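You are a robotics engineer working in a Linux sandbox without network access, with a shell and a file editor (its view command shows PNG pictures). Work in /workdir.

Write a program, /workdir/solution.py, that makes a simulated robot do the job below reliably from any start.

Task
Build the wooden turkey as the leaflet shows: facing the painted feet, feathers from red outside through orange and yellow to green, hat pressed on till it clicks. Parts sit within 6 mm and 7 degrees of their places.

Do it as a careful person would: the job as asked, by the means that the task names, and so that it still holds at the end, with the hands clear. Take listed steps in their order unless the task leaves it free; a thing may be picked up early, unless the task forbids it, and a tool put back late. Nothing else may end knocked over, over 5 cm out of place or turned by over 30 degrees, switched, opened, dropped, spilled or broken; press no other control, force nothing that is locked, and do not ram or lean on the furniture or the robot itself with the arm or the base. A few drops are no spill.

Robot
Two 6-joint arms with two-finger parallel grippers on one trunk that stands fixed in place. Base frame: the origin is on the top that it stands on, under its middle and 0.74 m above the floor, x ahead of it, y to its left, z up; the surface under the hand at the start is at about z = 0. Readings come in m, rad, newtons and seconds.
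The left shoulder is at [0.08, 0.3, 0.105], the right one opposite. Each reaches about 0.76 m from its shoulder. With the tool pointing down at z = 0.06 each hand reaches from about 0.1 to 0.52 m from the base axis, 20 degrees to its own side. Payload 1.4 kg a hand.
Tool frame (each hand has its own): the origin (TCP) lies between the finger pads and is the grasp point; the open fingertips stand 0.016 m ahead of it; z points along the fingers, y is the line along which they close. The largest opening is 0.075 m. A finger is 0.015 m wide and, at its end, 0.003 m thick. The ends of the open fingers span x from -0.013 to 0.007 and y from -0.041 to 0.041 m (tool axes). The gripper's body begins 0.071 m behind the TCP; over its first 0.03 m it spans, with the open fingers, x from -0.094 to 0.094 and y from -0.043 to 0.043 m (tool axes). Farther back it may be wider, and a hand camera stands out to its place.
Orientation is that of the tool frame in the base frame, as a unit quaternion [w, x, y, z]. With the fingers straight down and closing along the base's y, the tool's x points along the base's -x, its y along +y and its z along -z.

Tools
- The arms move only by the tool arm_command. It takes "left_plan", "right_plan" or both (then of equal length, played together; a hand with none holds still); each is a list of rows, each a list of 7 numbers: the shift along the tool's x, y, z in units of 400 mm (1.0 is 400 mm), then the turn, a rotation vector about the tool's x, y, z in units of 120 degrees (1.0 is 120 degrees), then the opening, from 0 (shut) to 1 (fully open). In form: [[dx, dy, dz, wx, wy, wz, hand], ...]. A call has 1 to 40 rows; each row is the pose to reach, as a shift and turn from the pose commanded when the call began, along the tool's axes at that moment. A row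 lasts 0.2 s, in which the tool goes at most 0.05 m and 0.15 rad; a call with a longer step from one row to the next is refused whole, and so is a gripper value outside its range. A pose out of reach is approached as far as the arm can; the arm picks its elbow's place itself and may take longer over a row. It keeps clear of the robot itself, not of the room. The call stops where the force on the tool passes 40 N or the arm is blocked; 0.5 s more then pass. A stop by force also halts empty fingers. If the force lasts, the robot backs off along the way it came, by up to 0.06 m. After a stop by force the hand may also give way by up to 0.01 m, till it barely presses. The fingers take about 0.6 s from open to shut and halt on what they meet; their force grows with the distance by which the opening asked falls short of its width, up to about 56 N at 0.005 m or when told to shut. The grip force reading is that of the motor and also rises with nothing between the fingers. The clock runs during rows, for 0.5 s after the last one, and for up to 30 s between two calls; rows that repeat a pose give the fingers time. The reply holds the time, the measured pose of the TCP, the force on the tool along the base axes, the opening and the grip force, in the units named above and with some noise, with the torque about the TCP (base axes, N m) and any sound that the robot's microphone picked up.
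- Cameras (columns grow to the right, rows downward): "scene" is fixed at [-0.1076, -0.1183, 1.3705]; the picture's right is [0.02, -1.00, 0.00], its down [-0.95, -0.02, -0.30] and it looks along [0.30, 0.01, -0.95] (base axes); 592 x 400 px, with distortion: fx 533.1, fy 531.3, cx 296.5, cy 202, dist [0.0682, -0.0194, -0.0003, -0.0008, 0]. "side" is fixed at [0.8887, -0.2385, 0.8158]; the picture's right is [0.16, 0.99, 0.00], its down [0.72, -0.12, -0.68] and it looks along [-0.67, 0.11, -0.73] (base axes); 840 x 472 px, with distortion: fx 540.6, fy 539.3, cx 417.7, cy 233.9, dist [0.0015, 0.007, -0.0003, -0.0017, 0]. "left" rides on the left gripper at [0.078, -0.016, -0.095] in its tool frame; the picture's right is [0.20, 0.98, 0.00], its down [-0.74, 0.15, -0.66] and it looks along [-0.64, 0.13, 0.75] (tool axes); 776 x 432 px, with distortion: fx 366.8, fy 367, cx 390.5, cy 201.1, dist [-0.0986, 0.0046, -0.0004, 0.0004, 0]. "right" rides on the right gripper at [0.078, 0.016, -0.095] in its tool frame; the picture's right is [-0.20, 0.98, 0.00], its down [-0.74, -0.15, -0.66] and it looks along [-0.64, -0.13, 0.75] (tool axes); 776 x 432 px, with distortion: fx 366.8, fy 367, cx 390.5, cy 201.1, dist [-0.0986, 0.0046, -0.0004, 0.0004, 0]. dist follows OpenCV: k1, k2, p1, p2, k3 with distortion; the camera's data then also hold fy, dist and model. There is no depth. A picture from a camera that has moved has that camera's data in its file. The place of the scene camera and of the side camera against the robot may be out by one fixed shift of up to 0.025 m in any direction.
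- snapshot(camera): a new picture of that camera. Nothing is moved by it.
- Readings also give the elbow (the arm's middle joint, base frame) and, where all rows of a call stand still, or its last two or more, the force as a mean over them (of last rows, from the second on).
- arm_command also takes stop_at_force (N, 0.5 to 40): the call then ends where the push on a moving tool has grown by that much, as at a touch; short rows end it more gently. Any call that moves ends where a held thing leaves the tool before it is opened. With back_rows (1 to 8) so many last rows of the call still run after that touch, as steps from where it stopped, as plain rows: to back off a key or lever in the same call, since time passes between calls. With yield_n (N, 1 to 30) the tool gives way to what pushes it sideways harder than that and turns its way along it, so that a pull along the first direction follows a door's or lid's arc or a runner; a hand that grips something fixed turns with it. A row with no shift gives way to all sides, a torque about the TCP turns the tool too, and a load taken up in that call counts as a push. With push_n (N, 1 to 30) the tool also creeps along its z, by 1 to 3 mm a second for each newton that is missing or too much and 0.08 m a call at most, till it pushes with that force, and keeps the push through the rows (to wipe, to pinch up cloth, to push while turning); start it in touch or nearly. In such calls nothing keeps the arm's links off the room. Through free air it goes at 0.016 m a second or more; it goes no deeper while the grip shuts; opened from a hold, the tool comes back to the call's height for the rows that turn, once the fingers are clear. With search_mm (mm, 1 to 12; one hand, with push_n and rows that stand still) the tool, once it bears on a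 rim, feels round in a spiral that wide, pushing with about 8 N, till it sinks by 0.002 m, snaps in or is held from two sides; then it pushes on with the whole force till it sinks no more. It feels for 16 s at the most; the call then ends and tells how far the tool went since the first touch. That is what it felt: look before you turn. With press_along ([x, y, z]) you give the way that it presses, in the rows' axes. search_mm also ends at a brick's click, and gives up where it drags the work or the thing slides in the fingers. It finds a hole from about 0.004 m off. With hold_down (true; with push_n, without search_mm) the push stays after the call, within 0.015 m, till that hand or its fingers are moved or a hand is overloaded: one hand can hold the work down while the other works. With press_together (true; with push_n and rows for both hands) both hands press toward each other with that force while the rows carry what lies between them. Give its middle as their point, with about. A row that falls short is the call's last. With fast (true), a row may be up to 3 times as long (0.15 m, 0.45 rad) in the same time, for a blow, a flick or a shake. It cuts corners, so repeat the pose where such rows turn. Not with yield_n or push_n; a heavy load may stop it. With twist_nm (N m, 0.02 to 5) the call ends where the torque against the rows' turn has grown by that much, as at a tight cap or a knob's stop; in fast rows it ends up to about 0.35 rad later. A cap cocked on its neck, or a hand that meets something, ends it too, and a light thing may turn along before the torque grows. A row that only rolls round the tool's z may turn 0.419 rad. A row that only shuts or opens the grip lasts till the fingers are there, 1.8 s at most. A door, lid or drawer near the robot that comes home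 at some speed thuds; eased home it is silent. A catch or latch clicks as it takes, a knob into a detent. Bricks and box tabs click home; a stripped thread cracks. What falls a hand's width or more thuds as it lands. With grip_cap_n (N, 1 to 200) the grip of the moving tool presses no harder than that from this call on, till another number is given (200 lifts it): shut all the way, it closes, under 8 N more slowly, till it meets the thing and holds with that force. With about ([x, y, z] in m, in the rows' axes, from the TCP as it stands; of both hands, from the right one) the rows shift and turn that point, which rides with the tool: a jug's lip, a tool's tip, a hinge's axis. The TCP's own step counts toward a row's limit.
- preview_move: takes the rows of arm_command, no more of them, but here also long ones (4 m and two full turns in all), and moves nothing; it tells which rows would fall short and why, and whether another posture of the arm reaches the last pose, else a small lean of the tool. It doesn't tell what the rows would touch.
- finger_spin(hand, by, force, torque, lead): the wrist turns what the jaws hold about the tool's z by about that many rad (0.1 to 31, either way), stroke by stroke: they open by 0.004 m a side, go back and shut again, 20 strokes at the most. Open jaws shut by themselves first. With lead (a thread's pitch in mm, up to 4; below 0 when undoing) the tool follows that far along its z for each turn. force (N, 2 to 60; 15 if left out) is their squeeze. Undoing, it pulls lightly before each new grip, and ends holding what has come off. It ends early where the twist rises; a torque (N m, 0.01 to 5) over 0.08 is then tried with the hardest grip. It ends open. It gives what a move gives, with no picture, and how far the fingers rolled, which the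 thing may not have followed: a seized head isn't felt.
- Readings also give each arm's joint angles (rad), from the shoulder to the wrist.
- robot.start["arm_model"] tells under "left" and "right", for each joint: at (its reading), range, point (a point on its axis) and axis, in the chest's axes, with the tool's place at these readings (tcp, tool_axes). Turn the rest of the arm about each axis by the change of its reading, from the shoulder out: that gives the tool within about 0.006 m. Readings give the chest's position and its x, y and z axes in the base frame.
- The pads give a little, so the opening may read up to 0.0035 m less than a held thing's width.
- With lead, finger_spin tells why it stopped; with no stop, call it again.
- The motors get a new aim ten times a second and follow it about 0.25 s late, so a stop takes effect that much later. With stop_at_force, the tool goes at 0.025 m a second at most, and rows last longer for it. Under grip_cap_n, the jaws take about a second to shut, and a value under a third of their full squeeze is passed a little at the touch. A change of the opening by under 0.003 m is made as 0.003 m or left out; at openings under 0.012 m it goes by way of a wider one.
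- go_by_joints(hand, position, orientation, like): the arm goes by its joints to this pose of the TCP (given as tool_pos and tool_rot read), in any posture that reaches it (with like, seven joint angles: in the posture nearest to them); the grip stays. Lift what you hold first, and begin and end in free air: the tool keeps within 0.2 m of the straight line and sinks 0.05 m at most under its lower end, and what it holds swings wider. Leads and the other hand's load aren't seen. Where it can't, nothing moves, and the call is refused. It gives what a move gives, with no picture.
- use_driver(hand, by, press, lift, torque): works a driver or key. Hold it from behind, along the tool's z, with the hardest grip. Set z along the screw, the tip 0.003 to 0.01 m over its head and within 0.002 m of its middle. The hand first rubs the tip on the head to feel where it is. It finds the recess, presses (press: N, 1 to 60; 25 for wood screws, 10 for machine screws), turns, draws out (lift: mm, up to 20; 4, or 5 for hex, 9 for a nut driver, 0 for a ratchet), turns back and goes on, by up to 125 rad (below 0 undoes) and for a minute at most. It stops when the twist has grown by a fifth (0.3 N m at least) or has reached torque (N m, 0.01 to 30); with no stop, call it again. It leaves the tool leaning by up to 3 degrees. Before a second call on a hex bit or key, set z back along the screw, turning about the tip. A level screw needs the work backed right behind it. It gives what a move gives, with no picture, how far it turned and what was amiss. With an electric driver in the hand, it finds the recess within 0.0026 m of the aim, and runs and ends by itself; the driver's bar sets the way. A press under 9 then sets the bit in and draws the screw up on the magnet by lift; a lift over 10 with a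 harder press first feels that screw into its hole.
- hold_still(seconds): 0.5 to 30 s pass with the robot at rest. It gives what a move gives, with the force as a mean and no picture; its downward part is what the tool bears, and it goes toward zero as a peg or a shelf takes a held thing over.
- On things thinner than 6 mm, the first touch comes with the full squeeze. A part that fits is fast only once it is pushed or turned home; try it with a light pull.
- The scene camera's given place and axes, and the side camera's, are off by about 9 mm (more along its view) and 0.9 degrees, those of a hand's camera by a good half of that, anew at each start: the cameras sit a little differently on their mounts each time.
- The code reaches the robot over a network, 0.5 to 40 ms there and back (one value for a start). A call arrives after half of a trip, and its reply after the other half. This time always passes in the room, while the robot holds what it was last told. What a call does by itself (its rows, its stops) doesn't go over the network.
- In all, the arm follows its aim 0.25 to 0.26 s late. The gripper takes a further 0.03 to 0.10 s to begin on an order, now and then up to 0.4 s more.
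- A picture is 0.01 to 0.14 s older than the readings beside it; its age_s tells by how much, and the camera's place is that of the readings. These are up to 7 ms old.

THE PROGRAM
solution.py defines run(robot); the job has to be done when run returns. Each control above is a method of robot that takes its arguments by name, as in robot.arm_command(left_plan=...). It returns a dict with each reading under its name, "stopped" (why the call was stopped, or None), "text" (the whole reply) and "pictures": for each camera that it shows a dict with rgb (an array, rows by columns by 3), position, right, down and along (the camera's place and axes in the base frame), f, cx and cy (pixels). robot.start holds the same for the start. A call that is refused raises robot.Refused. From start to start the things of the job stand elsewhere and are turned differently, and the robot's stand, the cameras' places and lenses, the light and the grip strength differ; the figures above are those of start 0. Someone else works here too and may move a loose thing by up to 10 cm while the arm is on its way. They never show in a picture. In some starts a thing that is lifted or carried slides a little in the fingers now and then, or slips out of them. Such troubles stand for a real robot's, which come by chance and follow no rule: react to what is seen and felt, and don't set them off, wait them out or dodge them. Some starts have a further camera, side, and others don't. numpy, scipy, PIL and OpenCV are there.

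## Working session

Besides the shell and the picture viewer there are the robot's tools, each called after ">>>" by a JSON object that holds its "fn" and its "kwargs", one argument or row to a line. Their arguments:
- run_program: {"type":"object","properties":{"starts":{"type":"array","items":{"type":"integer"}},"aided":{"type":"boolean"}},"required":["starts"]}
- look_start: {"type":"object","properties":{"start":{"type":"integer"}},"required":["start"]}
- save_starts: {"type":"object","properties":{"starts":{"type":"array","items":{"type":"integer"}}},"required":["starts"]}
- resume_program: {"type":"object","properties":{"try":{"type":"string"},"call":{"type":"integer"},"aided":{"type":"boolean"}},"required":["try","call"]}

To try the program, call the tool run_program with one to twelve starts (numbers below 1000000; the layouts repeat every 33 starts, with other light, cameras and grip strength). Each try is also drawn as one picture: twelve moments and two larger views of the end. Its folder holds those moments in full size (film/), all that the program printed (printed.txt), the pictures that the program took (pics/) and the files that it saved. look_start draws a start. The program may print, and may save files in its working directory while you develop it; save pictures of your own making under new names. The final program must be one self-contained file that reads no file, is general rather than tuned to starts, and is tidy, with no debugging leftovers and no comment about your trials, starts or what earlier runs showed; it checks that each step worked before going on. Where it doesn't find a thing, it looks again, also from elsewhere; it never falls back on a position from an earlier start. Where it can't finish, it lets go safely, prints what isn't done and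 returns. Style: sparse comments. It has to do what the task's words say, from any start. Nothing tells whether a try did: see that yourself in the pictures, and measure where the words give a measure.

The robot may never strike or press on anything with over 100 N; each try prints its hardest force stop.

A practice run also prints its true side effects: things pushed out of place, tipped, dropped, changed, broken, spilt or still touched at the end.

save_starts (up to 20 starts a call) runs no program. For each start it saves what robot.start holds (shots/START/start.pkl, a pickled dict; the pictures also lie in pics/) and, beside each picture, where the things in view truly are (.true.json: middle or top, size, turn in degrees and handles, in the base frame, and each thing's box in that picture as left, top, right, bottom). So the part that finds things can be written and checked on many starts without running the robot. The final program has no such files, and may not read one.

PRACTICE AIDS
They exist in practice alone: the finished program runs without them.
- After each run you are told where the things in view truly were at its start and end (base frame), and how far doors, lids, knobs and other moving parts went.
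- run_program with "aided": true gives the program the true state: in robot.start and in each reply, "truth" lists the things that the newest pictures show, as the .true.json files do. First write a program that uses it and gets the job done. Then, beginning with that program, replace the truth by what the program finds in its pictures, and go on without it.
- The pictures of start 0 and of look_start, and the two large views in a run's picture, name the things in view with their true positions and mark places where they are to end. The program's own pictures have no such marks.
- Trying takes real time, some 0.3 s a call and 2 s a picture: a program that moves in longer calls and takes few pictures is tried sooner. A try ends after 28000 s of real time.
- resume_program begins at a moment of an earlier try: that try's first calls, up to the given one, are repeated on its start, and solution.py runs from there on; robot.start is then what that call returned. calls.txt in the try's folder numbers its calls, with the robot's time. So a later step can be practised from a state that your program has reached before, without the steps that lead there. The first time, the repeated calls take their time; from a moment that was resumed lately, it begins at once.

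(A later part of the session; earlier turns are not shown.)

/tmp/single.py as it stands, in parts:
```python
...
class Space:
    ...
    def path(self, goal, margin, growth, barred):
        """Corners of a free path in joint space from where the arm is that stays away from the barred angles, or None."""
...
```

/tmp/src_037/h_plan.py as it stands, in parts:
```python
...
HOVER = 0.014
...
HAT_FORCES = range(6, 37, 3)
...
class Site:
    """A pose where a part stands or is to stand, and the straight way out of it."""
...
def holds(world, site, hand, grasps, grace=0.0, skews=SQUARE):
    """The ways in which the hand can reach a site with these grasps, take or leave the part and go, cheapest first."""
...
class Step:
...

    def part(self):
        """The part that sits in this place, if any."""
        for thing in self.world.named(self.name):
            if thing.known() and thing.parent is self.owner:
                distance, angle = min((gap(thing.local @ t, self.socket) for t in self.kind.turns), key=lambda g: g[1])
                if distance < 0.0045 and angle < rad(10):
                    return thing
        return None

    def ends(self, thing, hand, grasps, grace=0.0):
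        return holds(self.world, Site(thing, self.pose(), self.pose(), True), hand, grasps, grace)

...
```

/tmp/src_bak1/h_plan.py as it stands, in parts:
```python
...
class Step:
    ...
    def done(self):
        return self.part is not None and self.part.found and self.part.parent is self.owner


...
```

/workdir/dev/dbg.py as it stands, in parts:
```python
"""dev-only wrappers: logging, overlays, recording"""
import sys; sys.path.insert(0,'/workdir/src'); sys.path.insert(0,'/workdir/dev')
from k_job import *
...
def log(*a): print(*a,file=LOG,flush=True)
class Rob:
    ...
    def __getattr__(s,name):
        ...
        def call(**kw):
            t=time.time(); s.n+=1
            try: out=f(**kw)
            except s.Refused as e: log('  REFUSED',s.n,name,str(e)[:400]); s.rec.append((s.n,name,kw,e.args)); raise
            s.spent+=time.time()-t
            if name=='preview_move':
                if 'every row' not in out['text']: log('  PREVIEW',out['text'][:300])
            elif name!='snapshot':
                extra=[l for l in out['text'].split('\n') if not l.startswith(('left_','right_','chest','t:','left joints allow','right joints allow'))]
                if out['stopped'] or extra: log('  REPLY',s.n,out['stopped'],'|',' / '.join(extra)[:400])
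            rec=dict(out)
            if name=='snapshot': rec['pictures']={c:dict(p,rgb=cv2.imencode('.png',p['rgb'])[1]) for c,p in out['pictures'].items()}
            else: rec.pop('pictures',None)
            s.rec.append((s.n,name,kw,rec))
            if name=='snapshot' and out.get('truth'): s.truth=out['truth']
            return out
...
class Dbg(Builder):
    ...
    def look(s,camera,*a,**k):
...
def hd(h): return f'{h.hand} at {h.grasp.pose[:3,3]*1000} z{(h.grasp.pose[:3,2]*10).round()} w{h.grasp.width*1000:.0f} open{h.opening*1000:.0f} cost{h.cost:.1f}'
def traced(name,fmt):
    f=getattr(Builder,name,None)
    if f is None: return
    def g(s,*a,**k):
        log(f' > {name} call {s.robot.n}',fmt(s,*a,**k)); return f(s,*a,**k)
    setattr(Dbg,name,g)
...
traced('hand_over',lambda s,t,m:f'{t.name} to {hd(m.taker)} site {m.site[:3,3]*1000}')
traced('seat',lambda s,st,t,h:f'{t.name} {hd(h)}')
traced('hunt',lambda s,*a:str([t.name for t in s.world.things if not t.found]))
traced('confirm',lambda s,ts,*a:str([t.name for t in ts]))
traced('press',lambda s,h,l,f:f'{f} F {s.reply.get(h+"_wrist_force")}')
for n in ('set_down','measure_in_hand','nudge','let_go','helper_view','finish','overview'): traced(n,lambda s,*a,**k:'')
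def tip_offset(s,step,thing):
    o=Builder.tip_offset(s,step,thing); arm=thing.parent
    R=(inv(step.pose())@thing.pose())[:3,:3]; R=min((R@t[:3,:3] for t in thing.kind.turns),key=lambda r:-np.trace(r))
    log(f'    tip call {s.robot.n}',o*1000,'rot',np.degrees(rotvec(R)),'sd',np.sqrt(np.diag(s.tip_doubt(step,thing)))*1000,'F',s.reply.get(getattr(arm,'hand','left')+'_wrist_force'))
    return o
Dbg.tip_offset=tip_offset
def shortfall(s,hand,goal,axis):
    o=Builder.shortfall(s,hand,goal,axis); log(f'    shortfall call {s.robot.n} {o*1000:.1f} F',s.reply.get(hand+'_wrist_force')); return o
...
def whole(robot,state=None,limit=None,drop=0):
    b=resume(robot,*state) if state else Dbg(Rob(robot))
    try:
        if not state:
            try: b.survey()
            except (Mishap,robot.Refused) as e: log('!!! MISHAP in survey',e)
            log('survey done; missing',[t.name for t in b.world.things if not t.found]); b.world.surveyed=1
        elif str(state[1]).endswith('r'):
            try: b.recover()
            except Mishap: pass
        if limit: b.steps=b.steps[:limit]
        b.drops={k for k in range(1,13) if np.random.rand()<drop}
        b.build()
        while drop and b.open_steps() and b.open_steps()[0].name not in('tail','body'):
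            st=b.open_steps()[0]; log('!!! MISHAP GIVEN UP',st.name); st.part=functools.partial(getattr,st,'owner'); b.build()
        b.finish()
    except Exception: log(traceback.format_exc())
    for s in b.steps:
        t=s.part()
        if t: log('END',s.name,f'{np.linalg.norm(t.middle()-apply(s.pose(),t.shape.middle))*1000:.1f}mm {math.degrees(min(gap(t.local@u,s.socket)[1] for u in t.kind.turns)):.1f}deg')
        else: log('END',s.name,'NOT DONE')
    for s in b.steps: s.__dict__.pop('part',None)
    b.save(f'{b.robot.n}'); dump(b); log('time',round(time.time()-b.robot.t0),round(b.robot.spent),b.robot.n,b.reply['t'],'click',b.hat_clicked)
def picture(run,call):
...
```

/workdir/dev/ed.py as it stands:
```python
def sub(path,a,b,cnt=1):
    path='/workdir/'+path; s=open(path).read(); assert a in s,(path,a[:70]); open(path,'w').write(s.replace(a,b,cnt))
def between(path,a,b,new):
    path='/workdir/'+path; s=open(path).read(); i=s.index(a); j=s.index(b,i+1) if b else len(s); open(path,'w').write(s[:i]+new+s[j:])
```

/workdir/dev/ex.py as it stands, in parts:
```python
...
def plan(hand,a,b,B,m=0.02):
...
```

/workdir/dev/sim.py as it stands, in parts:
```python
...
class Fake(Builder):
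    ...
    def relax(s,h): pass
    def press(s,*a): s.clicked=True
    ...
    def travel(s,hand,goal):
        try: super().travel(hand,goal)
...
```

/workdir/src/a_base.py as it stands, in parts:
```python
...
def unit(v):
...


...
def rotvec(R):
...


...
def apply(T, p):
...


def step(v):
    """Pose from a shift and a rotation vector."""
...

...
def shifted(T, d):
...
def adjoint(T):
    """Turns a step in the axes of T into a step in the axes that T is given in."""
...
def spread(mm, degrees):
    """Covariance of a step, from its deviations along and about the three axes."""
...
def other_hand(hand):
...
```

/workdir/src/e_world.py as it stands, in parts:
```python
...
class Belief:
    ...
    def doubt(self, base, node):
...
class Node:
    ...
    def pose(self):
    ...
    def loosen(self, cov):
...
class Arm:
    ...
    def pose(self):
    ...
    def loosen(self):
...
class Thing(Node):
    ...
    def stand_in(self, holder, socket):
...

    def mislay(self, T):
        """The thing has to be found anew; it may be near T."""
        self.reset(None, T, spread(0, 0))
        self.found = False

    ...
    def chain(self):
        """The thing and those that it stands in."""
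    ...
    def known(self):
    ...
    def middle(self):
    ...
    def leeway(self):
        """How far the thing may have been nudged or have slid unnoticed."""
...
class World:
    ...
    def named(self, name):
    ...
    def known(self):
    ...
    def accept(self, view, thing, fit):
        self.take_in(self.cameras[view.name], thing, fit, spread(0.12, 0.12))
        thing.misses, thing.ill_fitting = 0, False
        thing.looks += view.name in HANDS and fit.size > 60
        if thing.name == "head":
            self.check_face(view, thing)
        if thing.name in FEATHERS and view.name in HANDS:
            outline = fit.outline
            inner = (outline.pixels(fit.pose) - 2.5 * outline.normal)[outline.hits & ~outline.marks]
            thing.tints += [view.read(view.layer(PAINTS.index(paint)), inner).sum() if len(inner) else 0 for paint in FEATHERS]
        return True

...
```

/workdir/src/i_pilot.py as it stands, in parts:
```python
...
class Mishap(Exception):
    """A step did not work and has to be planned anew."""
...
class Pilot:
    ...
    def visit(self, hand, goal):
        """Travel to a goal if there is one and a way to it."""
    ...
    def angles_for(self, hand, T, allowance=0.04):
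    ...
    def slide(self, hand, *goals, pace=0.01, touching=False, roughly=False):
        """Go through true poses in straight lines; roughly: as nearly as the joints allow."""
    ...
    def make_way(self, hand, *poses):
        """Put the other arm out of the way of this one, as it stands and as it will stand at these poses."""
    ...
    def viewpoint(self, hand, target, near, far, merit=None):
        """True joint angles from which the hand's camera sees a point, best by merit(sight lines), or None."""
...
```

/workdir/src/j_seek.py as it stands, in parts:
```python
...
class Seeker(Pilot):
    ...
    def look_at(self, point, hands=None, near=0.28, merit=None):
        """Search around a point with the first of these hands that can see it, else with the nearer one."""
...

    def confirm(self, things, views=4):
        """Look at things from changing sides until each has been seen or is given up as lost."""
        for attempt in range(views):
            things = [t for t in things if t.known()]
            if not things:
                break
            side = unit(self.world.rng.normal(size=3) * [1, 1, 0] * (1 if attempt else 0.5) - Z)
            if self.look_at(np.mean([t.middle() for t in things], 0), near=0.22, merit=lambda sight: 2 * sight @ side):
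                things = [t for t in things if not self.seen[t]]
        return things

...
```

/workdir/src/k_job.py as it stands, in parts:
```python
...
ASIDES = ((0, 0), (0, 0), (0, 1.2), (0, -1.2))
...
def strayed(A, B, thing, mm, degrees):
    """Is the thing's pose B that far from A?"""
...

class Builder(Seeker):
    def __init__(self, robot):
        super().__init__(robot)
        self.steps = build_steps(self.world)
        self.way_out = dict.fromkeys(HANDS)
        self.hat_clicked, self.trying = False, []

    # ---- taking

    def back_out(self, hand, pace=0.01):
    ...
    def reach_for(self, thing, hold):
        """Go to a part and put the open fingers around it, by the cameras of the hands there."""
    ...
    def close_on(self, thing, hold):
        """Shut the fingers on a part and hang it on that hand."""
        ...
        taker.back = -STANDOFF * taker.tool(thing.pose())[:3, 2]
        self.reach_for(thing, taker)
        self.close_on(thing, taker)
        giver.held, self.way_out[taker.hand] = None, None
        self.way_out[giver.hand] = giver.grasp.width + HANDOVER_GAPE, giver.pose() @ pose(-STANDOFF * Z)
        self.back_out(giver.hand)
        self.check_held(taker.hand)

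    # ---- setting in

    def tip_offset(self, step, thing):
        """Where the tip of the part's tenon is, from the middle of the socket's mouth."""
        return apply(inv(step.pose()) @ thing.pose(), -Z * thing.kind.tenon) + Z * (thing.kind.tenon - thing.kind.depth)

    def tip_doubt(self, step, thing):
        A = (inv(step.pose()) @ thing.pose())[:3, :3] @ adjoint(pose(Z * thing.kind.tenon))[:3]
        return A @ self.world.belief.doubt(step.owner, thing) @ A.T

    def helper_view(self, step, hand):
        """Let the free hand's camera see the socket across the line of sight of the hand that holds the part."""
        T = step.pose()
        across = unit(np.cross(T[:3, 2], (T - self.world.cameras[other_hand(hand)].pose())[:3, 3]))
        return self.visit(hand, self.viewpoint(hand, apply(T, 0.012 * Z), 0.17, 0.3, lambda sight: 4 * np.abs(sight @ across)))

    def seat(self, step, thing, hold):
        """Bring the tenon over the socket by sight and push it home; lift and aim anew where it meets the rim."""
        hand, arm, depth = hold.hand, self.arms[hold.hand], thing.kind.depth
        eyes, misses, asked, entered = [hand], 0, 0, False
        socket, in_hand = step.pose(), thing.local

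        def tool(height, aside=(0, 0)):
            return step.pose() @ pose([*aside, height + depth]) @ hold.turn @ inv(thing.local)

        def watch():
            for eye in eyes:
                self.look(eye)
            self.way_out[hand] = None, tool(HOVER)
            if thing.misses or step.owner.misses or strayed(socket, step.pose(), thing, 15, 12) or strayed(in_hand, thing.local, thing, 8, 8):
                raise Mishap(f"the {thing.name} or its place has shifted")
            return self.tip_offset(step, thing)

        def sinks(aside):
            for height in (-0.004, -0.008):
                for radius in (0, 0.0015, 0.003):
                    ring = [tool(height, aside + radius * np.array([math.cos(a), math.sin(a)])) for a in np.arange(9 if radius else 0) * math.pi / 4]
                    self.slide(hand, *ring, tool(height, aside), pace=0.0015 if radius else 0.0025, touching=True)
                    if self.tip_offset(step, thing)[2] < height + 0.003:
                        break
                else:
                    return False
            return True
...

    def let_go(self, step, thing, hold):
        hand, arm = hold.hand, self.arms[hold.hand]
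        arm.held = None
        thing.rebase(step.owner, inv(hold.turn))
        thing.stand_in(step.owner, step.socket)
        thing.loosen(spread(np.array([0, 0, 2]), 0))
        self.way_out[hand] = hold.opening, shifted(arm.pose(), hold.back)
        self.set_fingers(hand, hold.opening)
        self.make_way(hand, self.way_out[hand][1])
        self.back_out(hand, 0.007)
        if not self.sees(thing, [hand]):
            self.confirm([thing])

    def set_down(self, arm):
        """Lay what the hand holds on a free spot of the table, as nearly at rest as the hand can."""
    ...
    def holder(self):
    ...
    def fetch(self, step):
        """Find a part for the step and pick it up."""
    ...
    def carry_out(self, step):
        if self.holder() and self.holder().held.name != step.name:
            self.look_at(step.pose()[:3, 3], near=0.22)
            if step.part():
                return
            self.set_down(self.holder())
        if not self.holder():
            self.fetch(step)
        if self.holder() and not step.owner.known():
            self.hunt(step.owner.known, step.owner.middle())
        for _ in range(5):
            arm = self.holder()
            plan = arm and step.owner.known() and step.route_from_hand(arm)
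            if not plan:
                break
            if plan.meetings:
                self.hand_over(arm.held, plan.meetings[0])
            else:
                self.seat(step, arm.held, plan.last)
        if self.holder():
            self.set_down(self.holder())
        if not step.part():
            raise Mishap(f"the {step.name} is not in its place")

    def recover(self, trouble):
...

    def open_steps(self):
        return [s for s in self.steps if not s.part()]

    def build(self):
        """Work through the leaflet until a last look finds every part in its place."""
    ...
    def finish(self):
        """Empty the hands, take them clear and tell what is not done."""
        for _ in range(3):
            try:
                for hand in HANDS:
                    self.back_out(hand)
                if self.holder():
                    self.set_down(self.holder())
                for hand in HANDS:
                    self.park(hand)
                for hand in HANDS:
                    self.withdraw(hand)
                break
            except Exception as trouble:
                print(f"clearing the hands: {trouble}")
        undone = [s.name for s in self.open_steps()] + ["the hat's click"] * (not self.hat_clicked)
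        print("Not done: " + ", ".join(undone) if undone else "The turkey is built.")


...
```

View /tmp/m.jpg

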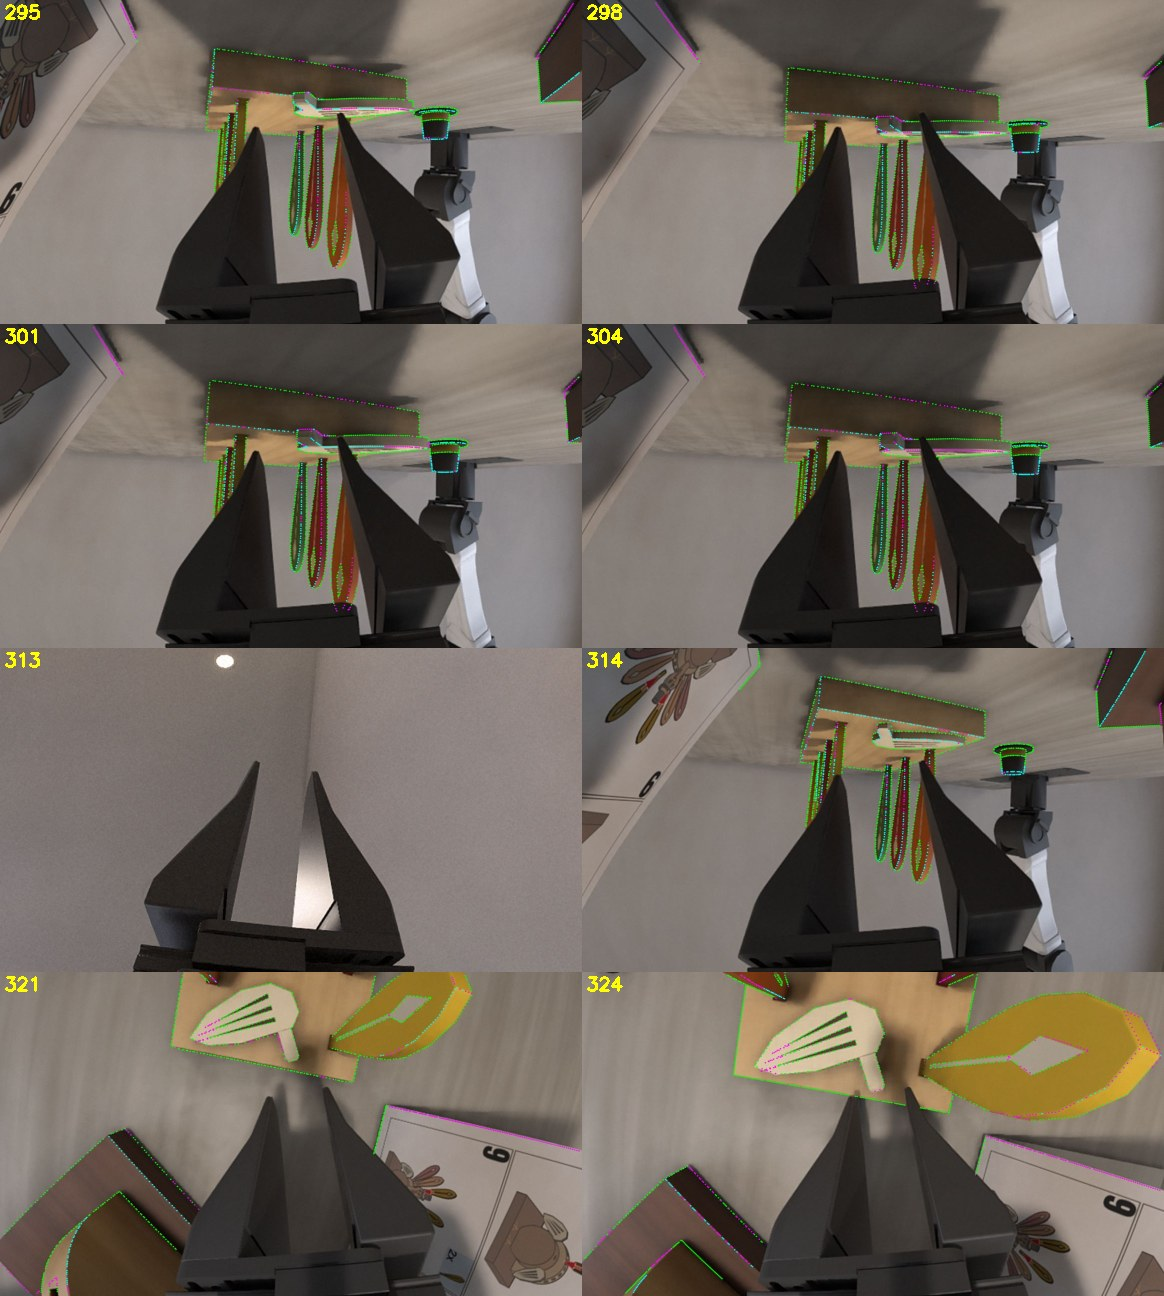

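```bash
cd /workdir; cp -r src /tmp/src_041; cat > /tmp/e1.py <<'EOF'
import sys; sys.path.insert(0,'/workdir/dev')
from ed import *

# ---- world: impossible estimates are dropped
sub('src/e_world.py','''        thing.misses, thing.ill_fitting = 0, False
        thing.looks +=''','''        if isinstance(thing.parent, Thing) and thing.standout() < -0.002:
            thing.stand_in(thing.parent, thing.socket)
        thing.misses, thing.ill_fitting = 0, False
        thing.looks +=''')
sub('src/e_world.py','''    def mislay(self, T):''','''    def standout(self):
        """How far the part stands above its socket's floor."""
        return (inv(self.socket) @ self.local)[2, 3]

    def mislay(self, T):''')

# ---- plan: a part is in its place when it stands in that socket the right way round
between('src/h_plan.py','''    def part(self):
        """The part that sits''','''    def ends(self''','''    def nearest_turn(self, thing):
        """The symmetric turn by which a part's axes differ from those of its place."""
        return min(self.kind.turns, key=lambda t: gap(self.pose() @ t, thing.pose())[1])

    def part(self):
        """The part that stands in this socket the right way round, if any."""
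        for thing in self.world.named(self.name):
            if thing.known() and thing.parent is self.owner:
                distance, angle = gap(self.pose() @ self.nearest_turn(thing), thing.pose())
                if gap(thing.socket, self.socket)[0] < 0.004 and distance < 0.025 and angle < 1:
                    return thing
        return None

''')

# ---- job
between('src/k_job.py','''    # ---- setting in
''','''    def let_go(''','''    # ---- setting in

    def seat(self, step, hold):
        seating = Seating(self, step, hold)
        self.trying = [(hold.hand, seating.tool(-step.kind.depth))]
        seating.enter()
        seating.push_home()
        self.let_go(step, seating.thing, hold)

    def set_right(self, step):
        """Look afresh at a part that seems not to be home; if it is not, grip it again and push it in."""
        thing = step.part()
        for _ in range(2):
            if self.done(step) or not step.part():
                return
            thing.stand_in(step.owner, thing.socket)
            thing.loosen(spread(np.array([0, 0, 4]), 0))
            self.confirm([thing], facing=thing.pose()[:3, 1])
        if self.done(step) or not step.part():
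            return
        site = Site(thing, thing.pose(), step.pose(), True)
        hold = min((h for hand in HANDS for h in holds(self.world, site, hand, thing.kind.grasps)), key=lambda h: h.cost, default=None)
        if hold is None:
            raise Mishap(f"the {thing.name} is not home and cannot be gripped")
        self.trying = [(hold.hand, hold.tool(site.pose))]
        self.make_way(hold.hand, hold.tool(site.pose), shifted(hold.tool(site.pose), hold.back))
        self.reach_for(thing, hold)
        self.close_on(thing, hold)
        hold.turn = step.nearest_turn(thing)
        try:
            Seating(self, step, hold).push_home()
        finally:
            self.let_go(step, thing, hold)

''')
sub('src/k_job.py','''class Builder(Seeker):
''','''class Seating:
    """Steers a held part into its socket by sight."""

    def __init__(self, builder, step, hold):
        self.builder, self.world, self.step, self.hold, self.hand = builder, builder.world, step, hold, hold.hand
        self.arm = builder.arms[hold.hand]
        self.thing, self.eyes = self.arm.held, [hold.hand]
        self.expected = step.pose(), self.thing.local

    def tool(self, height, aside=(0, 0)):
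        """The tool's pose that brings the tenon's tip to this height over the socket's mouth."""
        return self.step.pose() @ pose([*aside, height + self.thing.kind.depth]) @ self.hold.turn @ inv(self.thing.local)

    def tip(self):
        """Where the tenon's tip is, from the middle of the socket's mouth."""
        kind = self.thing.kind
        return apply(inv(self.step.pose()) @ self.thing.pose(), -Z * kind.tenon) + Z * (kind.tenon - kind.depth)

    def tip_doubt(self):
        A = (inv(self.step.pose()) @ self.thing.pose())[:3, :3] @ adjoint(pose(Z * self.thing.kind.tenon))[:3]
        return A @ self.world.belief.doubt(self.step.owner, self.thing) @ A.T

    def watch(self):
        step, thing, (socket, in_hand) = self.step, self.thing, self.expected
        for eye in self.eyes:
            self.builder.look(eye)
        self.builder.way_out[self.hand] = None, self.tool(HOVER)
        if thing.misses or step.owner.misses or strayed(socket, step.pose(), thing, 15, 12) or strayed(in_hand, thing.local, thing, 8, 8):
            raise Mishap(f"the {thing.name} or its place has shifted")
        return self.tip()

    def call_helper(self):
        """Let the free hand's camera see the socket across the line of sight of the hand that holds the part."""
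        T, helper = self.step.pose(), other_hand(self.hand)
        across = unit(np.cross(T[:3, 2], (T - self.world.cameras[self.hand].pose())[:3, 3]))
        goal = self.builder.viewpoint(helper, apply(T, 0.012 * Z), 0.17, 0.3, lambda sight: 4 * np.abs(sight @ across))
        if self.builder.visit(helper, goal):
            self.eyes.append(helper)

    def sinks(self, aside):
        """Lower the tenon, feeling round in small circles where it rests on the rim."""
        for height in (-0.004, -0.008):
            for radius in (0, 0.0015, 0.003):
                angles = np.arange(9 if radius else 0) * math.pi / 4
                ring = [self.tool(height, aside + radius * np.array([math.cos(a), math.sin(a)])) for a in angles]
                self.builder.slide(self.hand, *ring, self.tool(height, aside), pace=0.0015 if radius else 0.0025, touching=True)
                if self.tip()[2] < height + 0.003:
                    break
            else:
                return False
        return True

    def enter(self):
        """Bring the tenon over the socket and into it; lift and aim anew where it meets the rim."""
        builder, hand, thing, home = self.builder, self.hand, self.thing, self.tool(-self.thing.kind.depth)
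        builder.make_way(hand, self.tool(HOVER), home, shifted(home, self.hold.back))
        builder.travel(hand, builder.angles_for(hand, self.tool(HOVER)))
        self.watch()
        if thing.name == "wing" or np.trace(self.tip_doubt()[:2, :2]) > 0.001 ** 2:
            self.call_helper()
        asides = [np.array(aside) / 1000 for aside in ASIDES]
        for attempt in range(24):
            aside, allowed = asides[0], 0.001 + 0.00005 * attempt
            builder.slide(hand, self.tool(0.011, aside), self.tool(0.0025, aside), pace=0.003)
            if np.abs(self.tip()[:2] - aside).max() > 1.6 * allowed or np.abs(self.watch()[:2] - aside).max() > allowed:
                continue
            if self.sinks(asides.pop(0)):
                return
            if not asides:
                break
            builder.slide(hand, shifted(self.arm.pose(), 0.011 * self.step.pose()[:3, 2]), pace=0.006)
            for shaken in [thing] + self.step.owner.chain():
                shaken.loosen(shaken.leeway() * (0.5 if shaken.parent else 0.1))
            self.watch()
            if len(self.eyes) == 1:
                self.call_helper()
        raise Mishap(f"the {thing.name} does not go in")

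    def push_home(self):
        builder, depth = self.builder, self.thing.kind.depth
        if self.thing.name == "hat":
            return self.press_on()
        for extra in (0.001, 0.004, 0.008):
            builder.slide(self.hand, self.tool(-depth - extra), pace=0.004, touching=True)
            builder.relax(self.hand)
            offset = self.watch()
            if offset[2] < 0.0025 - depth:
                break
        if offset[2] > 0.005 - depth or np.abs(offset[:2]).max() > 0.004:
            raise Mishap(f"the {self.thing.name} does not go home")

    def press_on(self):
        """Press the hat harder and harder till it clicks. From then on it is fast, whatever else has gone amiss."""
        builder = self.builder
        try:
            builder.slide(self.hand, self.tool(-self.thing.kind.depth - 0.001), pace=0.004, touching=True)
            for force in HAT_FORCES:
                if not builder.clicked:
                    builder.press(self.hand, self.step.pose(), force)
            builder.relax(self.hand)
            self.watch()
        except Mishap:
            if not builder.clicked:
                raise
        if not builder.clicked:
            raise Mishap("the hat does not click")


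class Builder(Seeker):
''')
sub('src/k_job.py','''        self.hat_clicked, self.trying = False, []
''','''        self.trying = []
''')
sub('src/k_job.py','''                self.seat(step, arm.held, plan.last)
        if self.holder():
            self.set_down(self.holder())
        if not step.part():
            raise Mishap(f"the {step.name} is not in its place")
''','''                self.seat(step, plan.last)
        if self.holder():
            self.set_down(self.holder())
        self.set_right(step)
        if not self.done(step):
            raise Mishap(f"the {step.name} is not in its place")
''')
sub('src/k_job.py','''        if self.holder() and self.holder().held.name != step.name:
            self.look_at(step.pose()[:3, 3], near=0.22)
            if step.part():
                return
            self.set_down(self.holder())
        if not self.holder():
            self.fetch(step)
''','''        if self.holder() and (self.holder().held.name != step.name or step.part()):
            self.look_at(step.pose()[:3, 3], near=0.22)
            if self.done(step):
                return
            self.set_down(self.holder())
        if not self.holder() and not step.part():
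            self.fetch(step)
''')
sub('src/k_job.py','''    def open_steps(self):
        return [s for s in self.steps if not s.part()]
''','''    def done(self, step):
        thing = step.part()
        return bool(thing) and (self.clicked if step.name == "hat" else thing.standout() < 0.004)

    def open_steps(self):
        return [s for s in self.steps if not self.done(s)]
''')
sub('src/k_job.py','''        undone = [s.name for s in self.open_steps()] + ["the hat's click"] * (not self.hat_clicked)
''','''        undone = [s.name for s in self.open_steps()]
''')
sub('src/j_seek.py','''    def confirm(self, things, views=4):
        """Look at things from changing sides until each has been seen or is given up as lost."""
''','''    def confirm(self, things, views=4, facing=np.zeros(3)):
        """Look at things from changing sides, best along facing, until each has been seen or is given up as lost."""
''')
sub('src/j_seek.py','''            if self.look_at(np.mean([t.middle() for t in things], 0), near=0.22, merit=lambda sight: 2 * sight @ side):
''','''            middle = np.mean([t.middle() for t in things], 0)
            if self.look_at(middle, near=0.22, merit=lambda sight: 2 * sight @ side + 3 * np.abs(sight @ facing)):
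''')
sub('src/j_seek.py','facing=np.zeros(3)','facing=0 * Z')

# ---- dev wrappers
between('dev/dbg.py','def tip_offset(s,step,thing):','def shortfall','''_tip=Seating.tip
def tip(s):
    o=_tip(s); b=s.builder; thing=s.thing
    R=(inv(s.step.pose())@thing.pose())[:3,:3]; R=min((R@t[:3,:3] for t in thing.kind.turns),key=lambda r:-np.trace(r))
    log(f'    tip call {b.robot.n}',o*1000,'rot',np.degrees(rotvec(R)),'sd',np.sqrt(np.diag(s.tip_doubt()))*1000,'F',b.reply.get(s.hand+'_wrist_force'))
    return o
Seating.tip=tip
_ch=Seating.call_helper
def call_helper(s): log(f' > helper_view call {s.builder.robot.n}'); _ch(s)
Seating.call_helper=call_helper
_sr=Builder.set_right
def set_right(s,step):
    if step.part() and not s.done(step): log(f'!!! MISHAP set_right {step.name} call {s.robot.n} standout {step.part().standout()*1000:.1f}')
    _sr(s,step)
Dbg.set_right=set_right
''')
sub('dev/dbg.py',"traced('seat',lambda s,st,t,h:f'{t.name} {hd(h)}')","traced('seat',lambda s,st,h:f'{st.name} {hd(h)}')")
sub('dev/dbg.py',"'helper_view','finish'","'finish'")
sub('dev/dbg.py',"traced('confirm',lambda s,ts,*a:","traced('confirm',lambda s,ts,*a,**k:")
sub('dev/dbg.py',"b.hat_clicked","b.clicked")
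sub('dev/dbg.py',"if not l.startswith(('left_','right_',","if not l.startswith(('stops so far','left_','right_',")
sub('dev/dbg.py',"""log('!!! MISHAP GIVEN UP',st.name); st.part=functools.partial(getattr,st,'owner'); b.build()""","""log('!!! MISHAP GIVEN UP',st.name); print('GIVEN UP',st.name); b.steps.remove(st); b.drops=set(); b.build()""")
EOF
python3 /tmp/e1.py; cd dev; python3 sim.py 5 2>&1 | cut -c1-600; sed -n '/def let_go/,/def set_down/p' ../src/k_job.py
```

```text
 5 (0.34,-0.22,-177) ta bo wi wi>> he> ha re>> re>> or or ye ye gr  44s sweep 81
    def let_go(self, step, thing, hold):
        hand, arm = hold.hand, self.arms[hold.hand]
        arm.held = None
        thing.rebase(step.owner, inv(hold.turn))
        thing.stand_in(step.owner, step.socket)
        thing.loosen(spread(np.array([0, 0, 2]), 0))
        self.way_out[hand] = hold.opening, shifted(arm.pose(), hold.back)
        self.set_fingers(hand, hold.opening)
        self.make_way(hand, self.way_out[hand][1])
        self.back_out(hand, 0.007)
        if not self.sees(thing, [hand]):
            self.confirm([thing])

    def set_down(self, arm):
```

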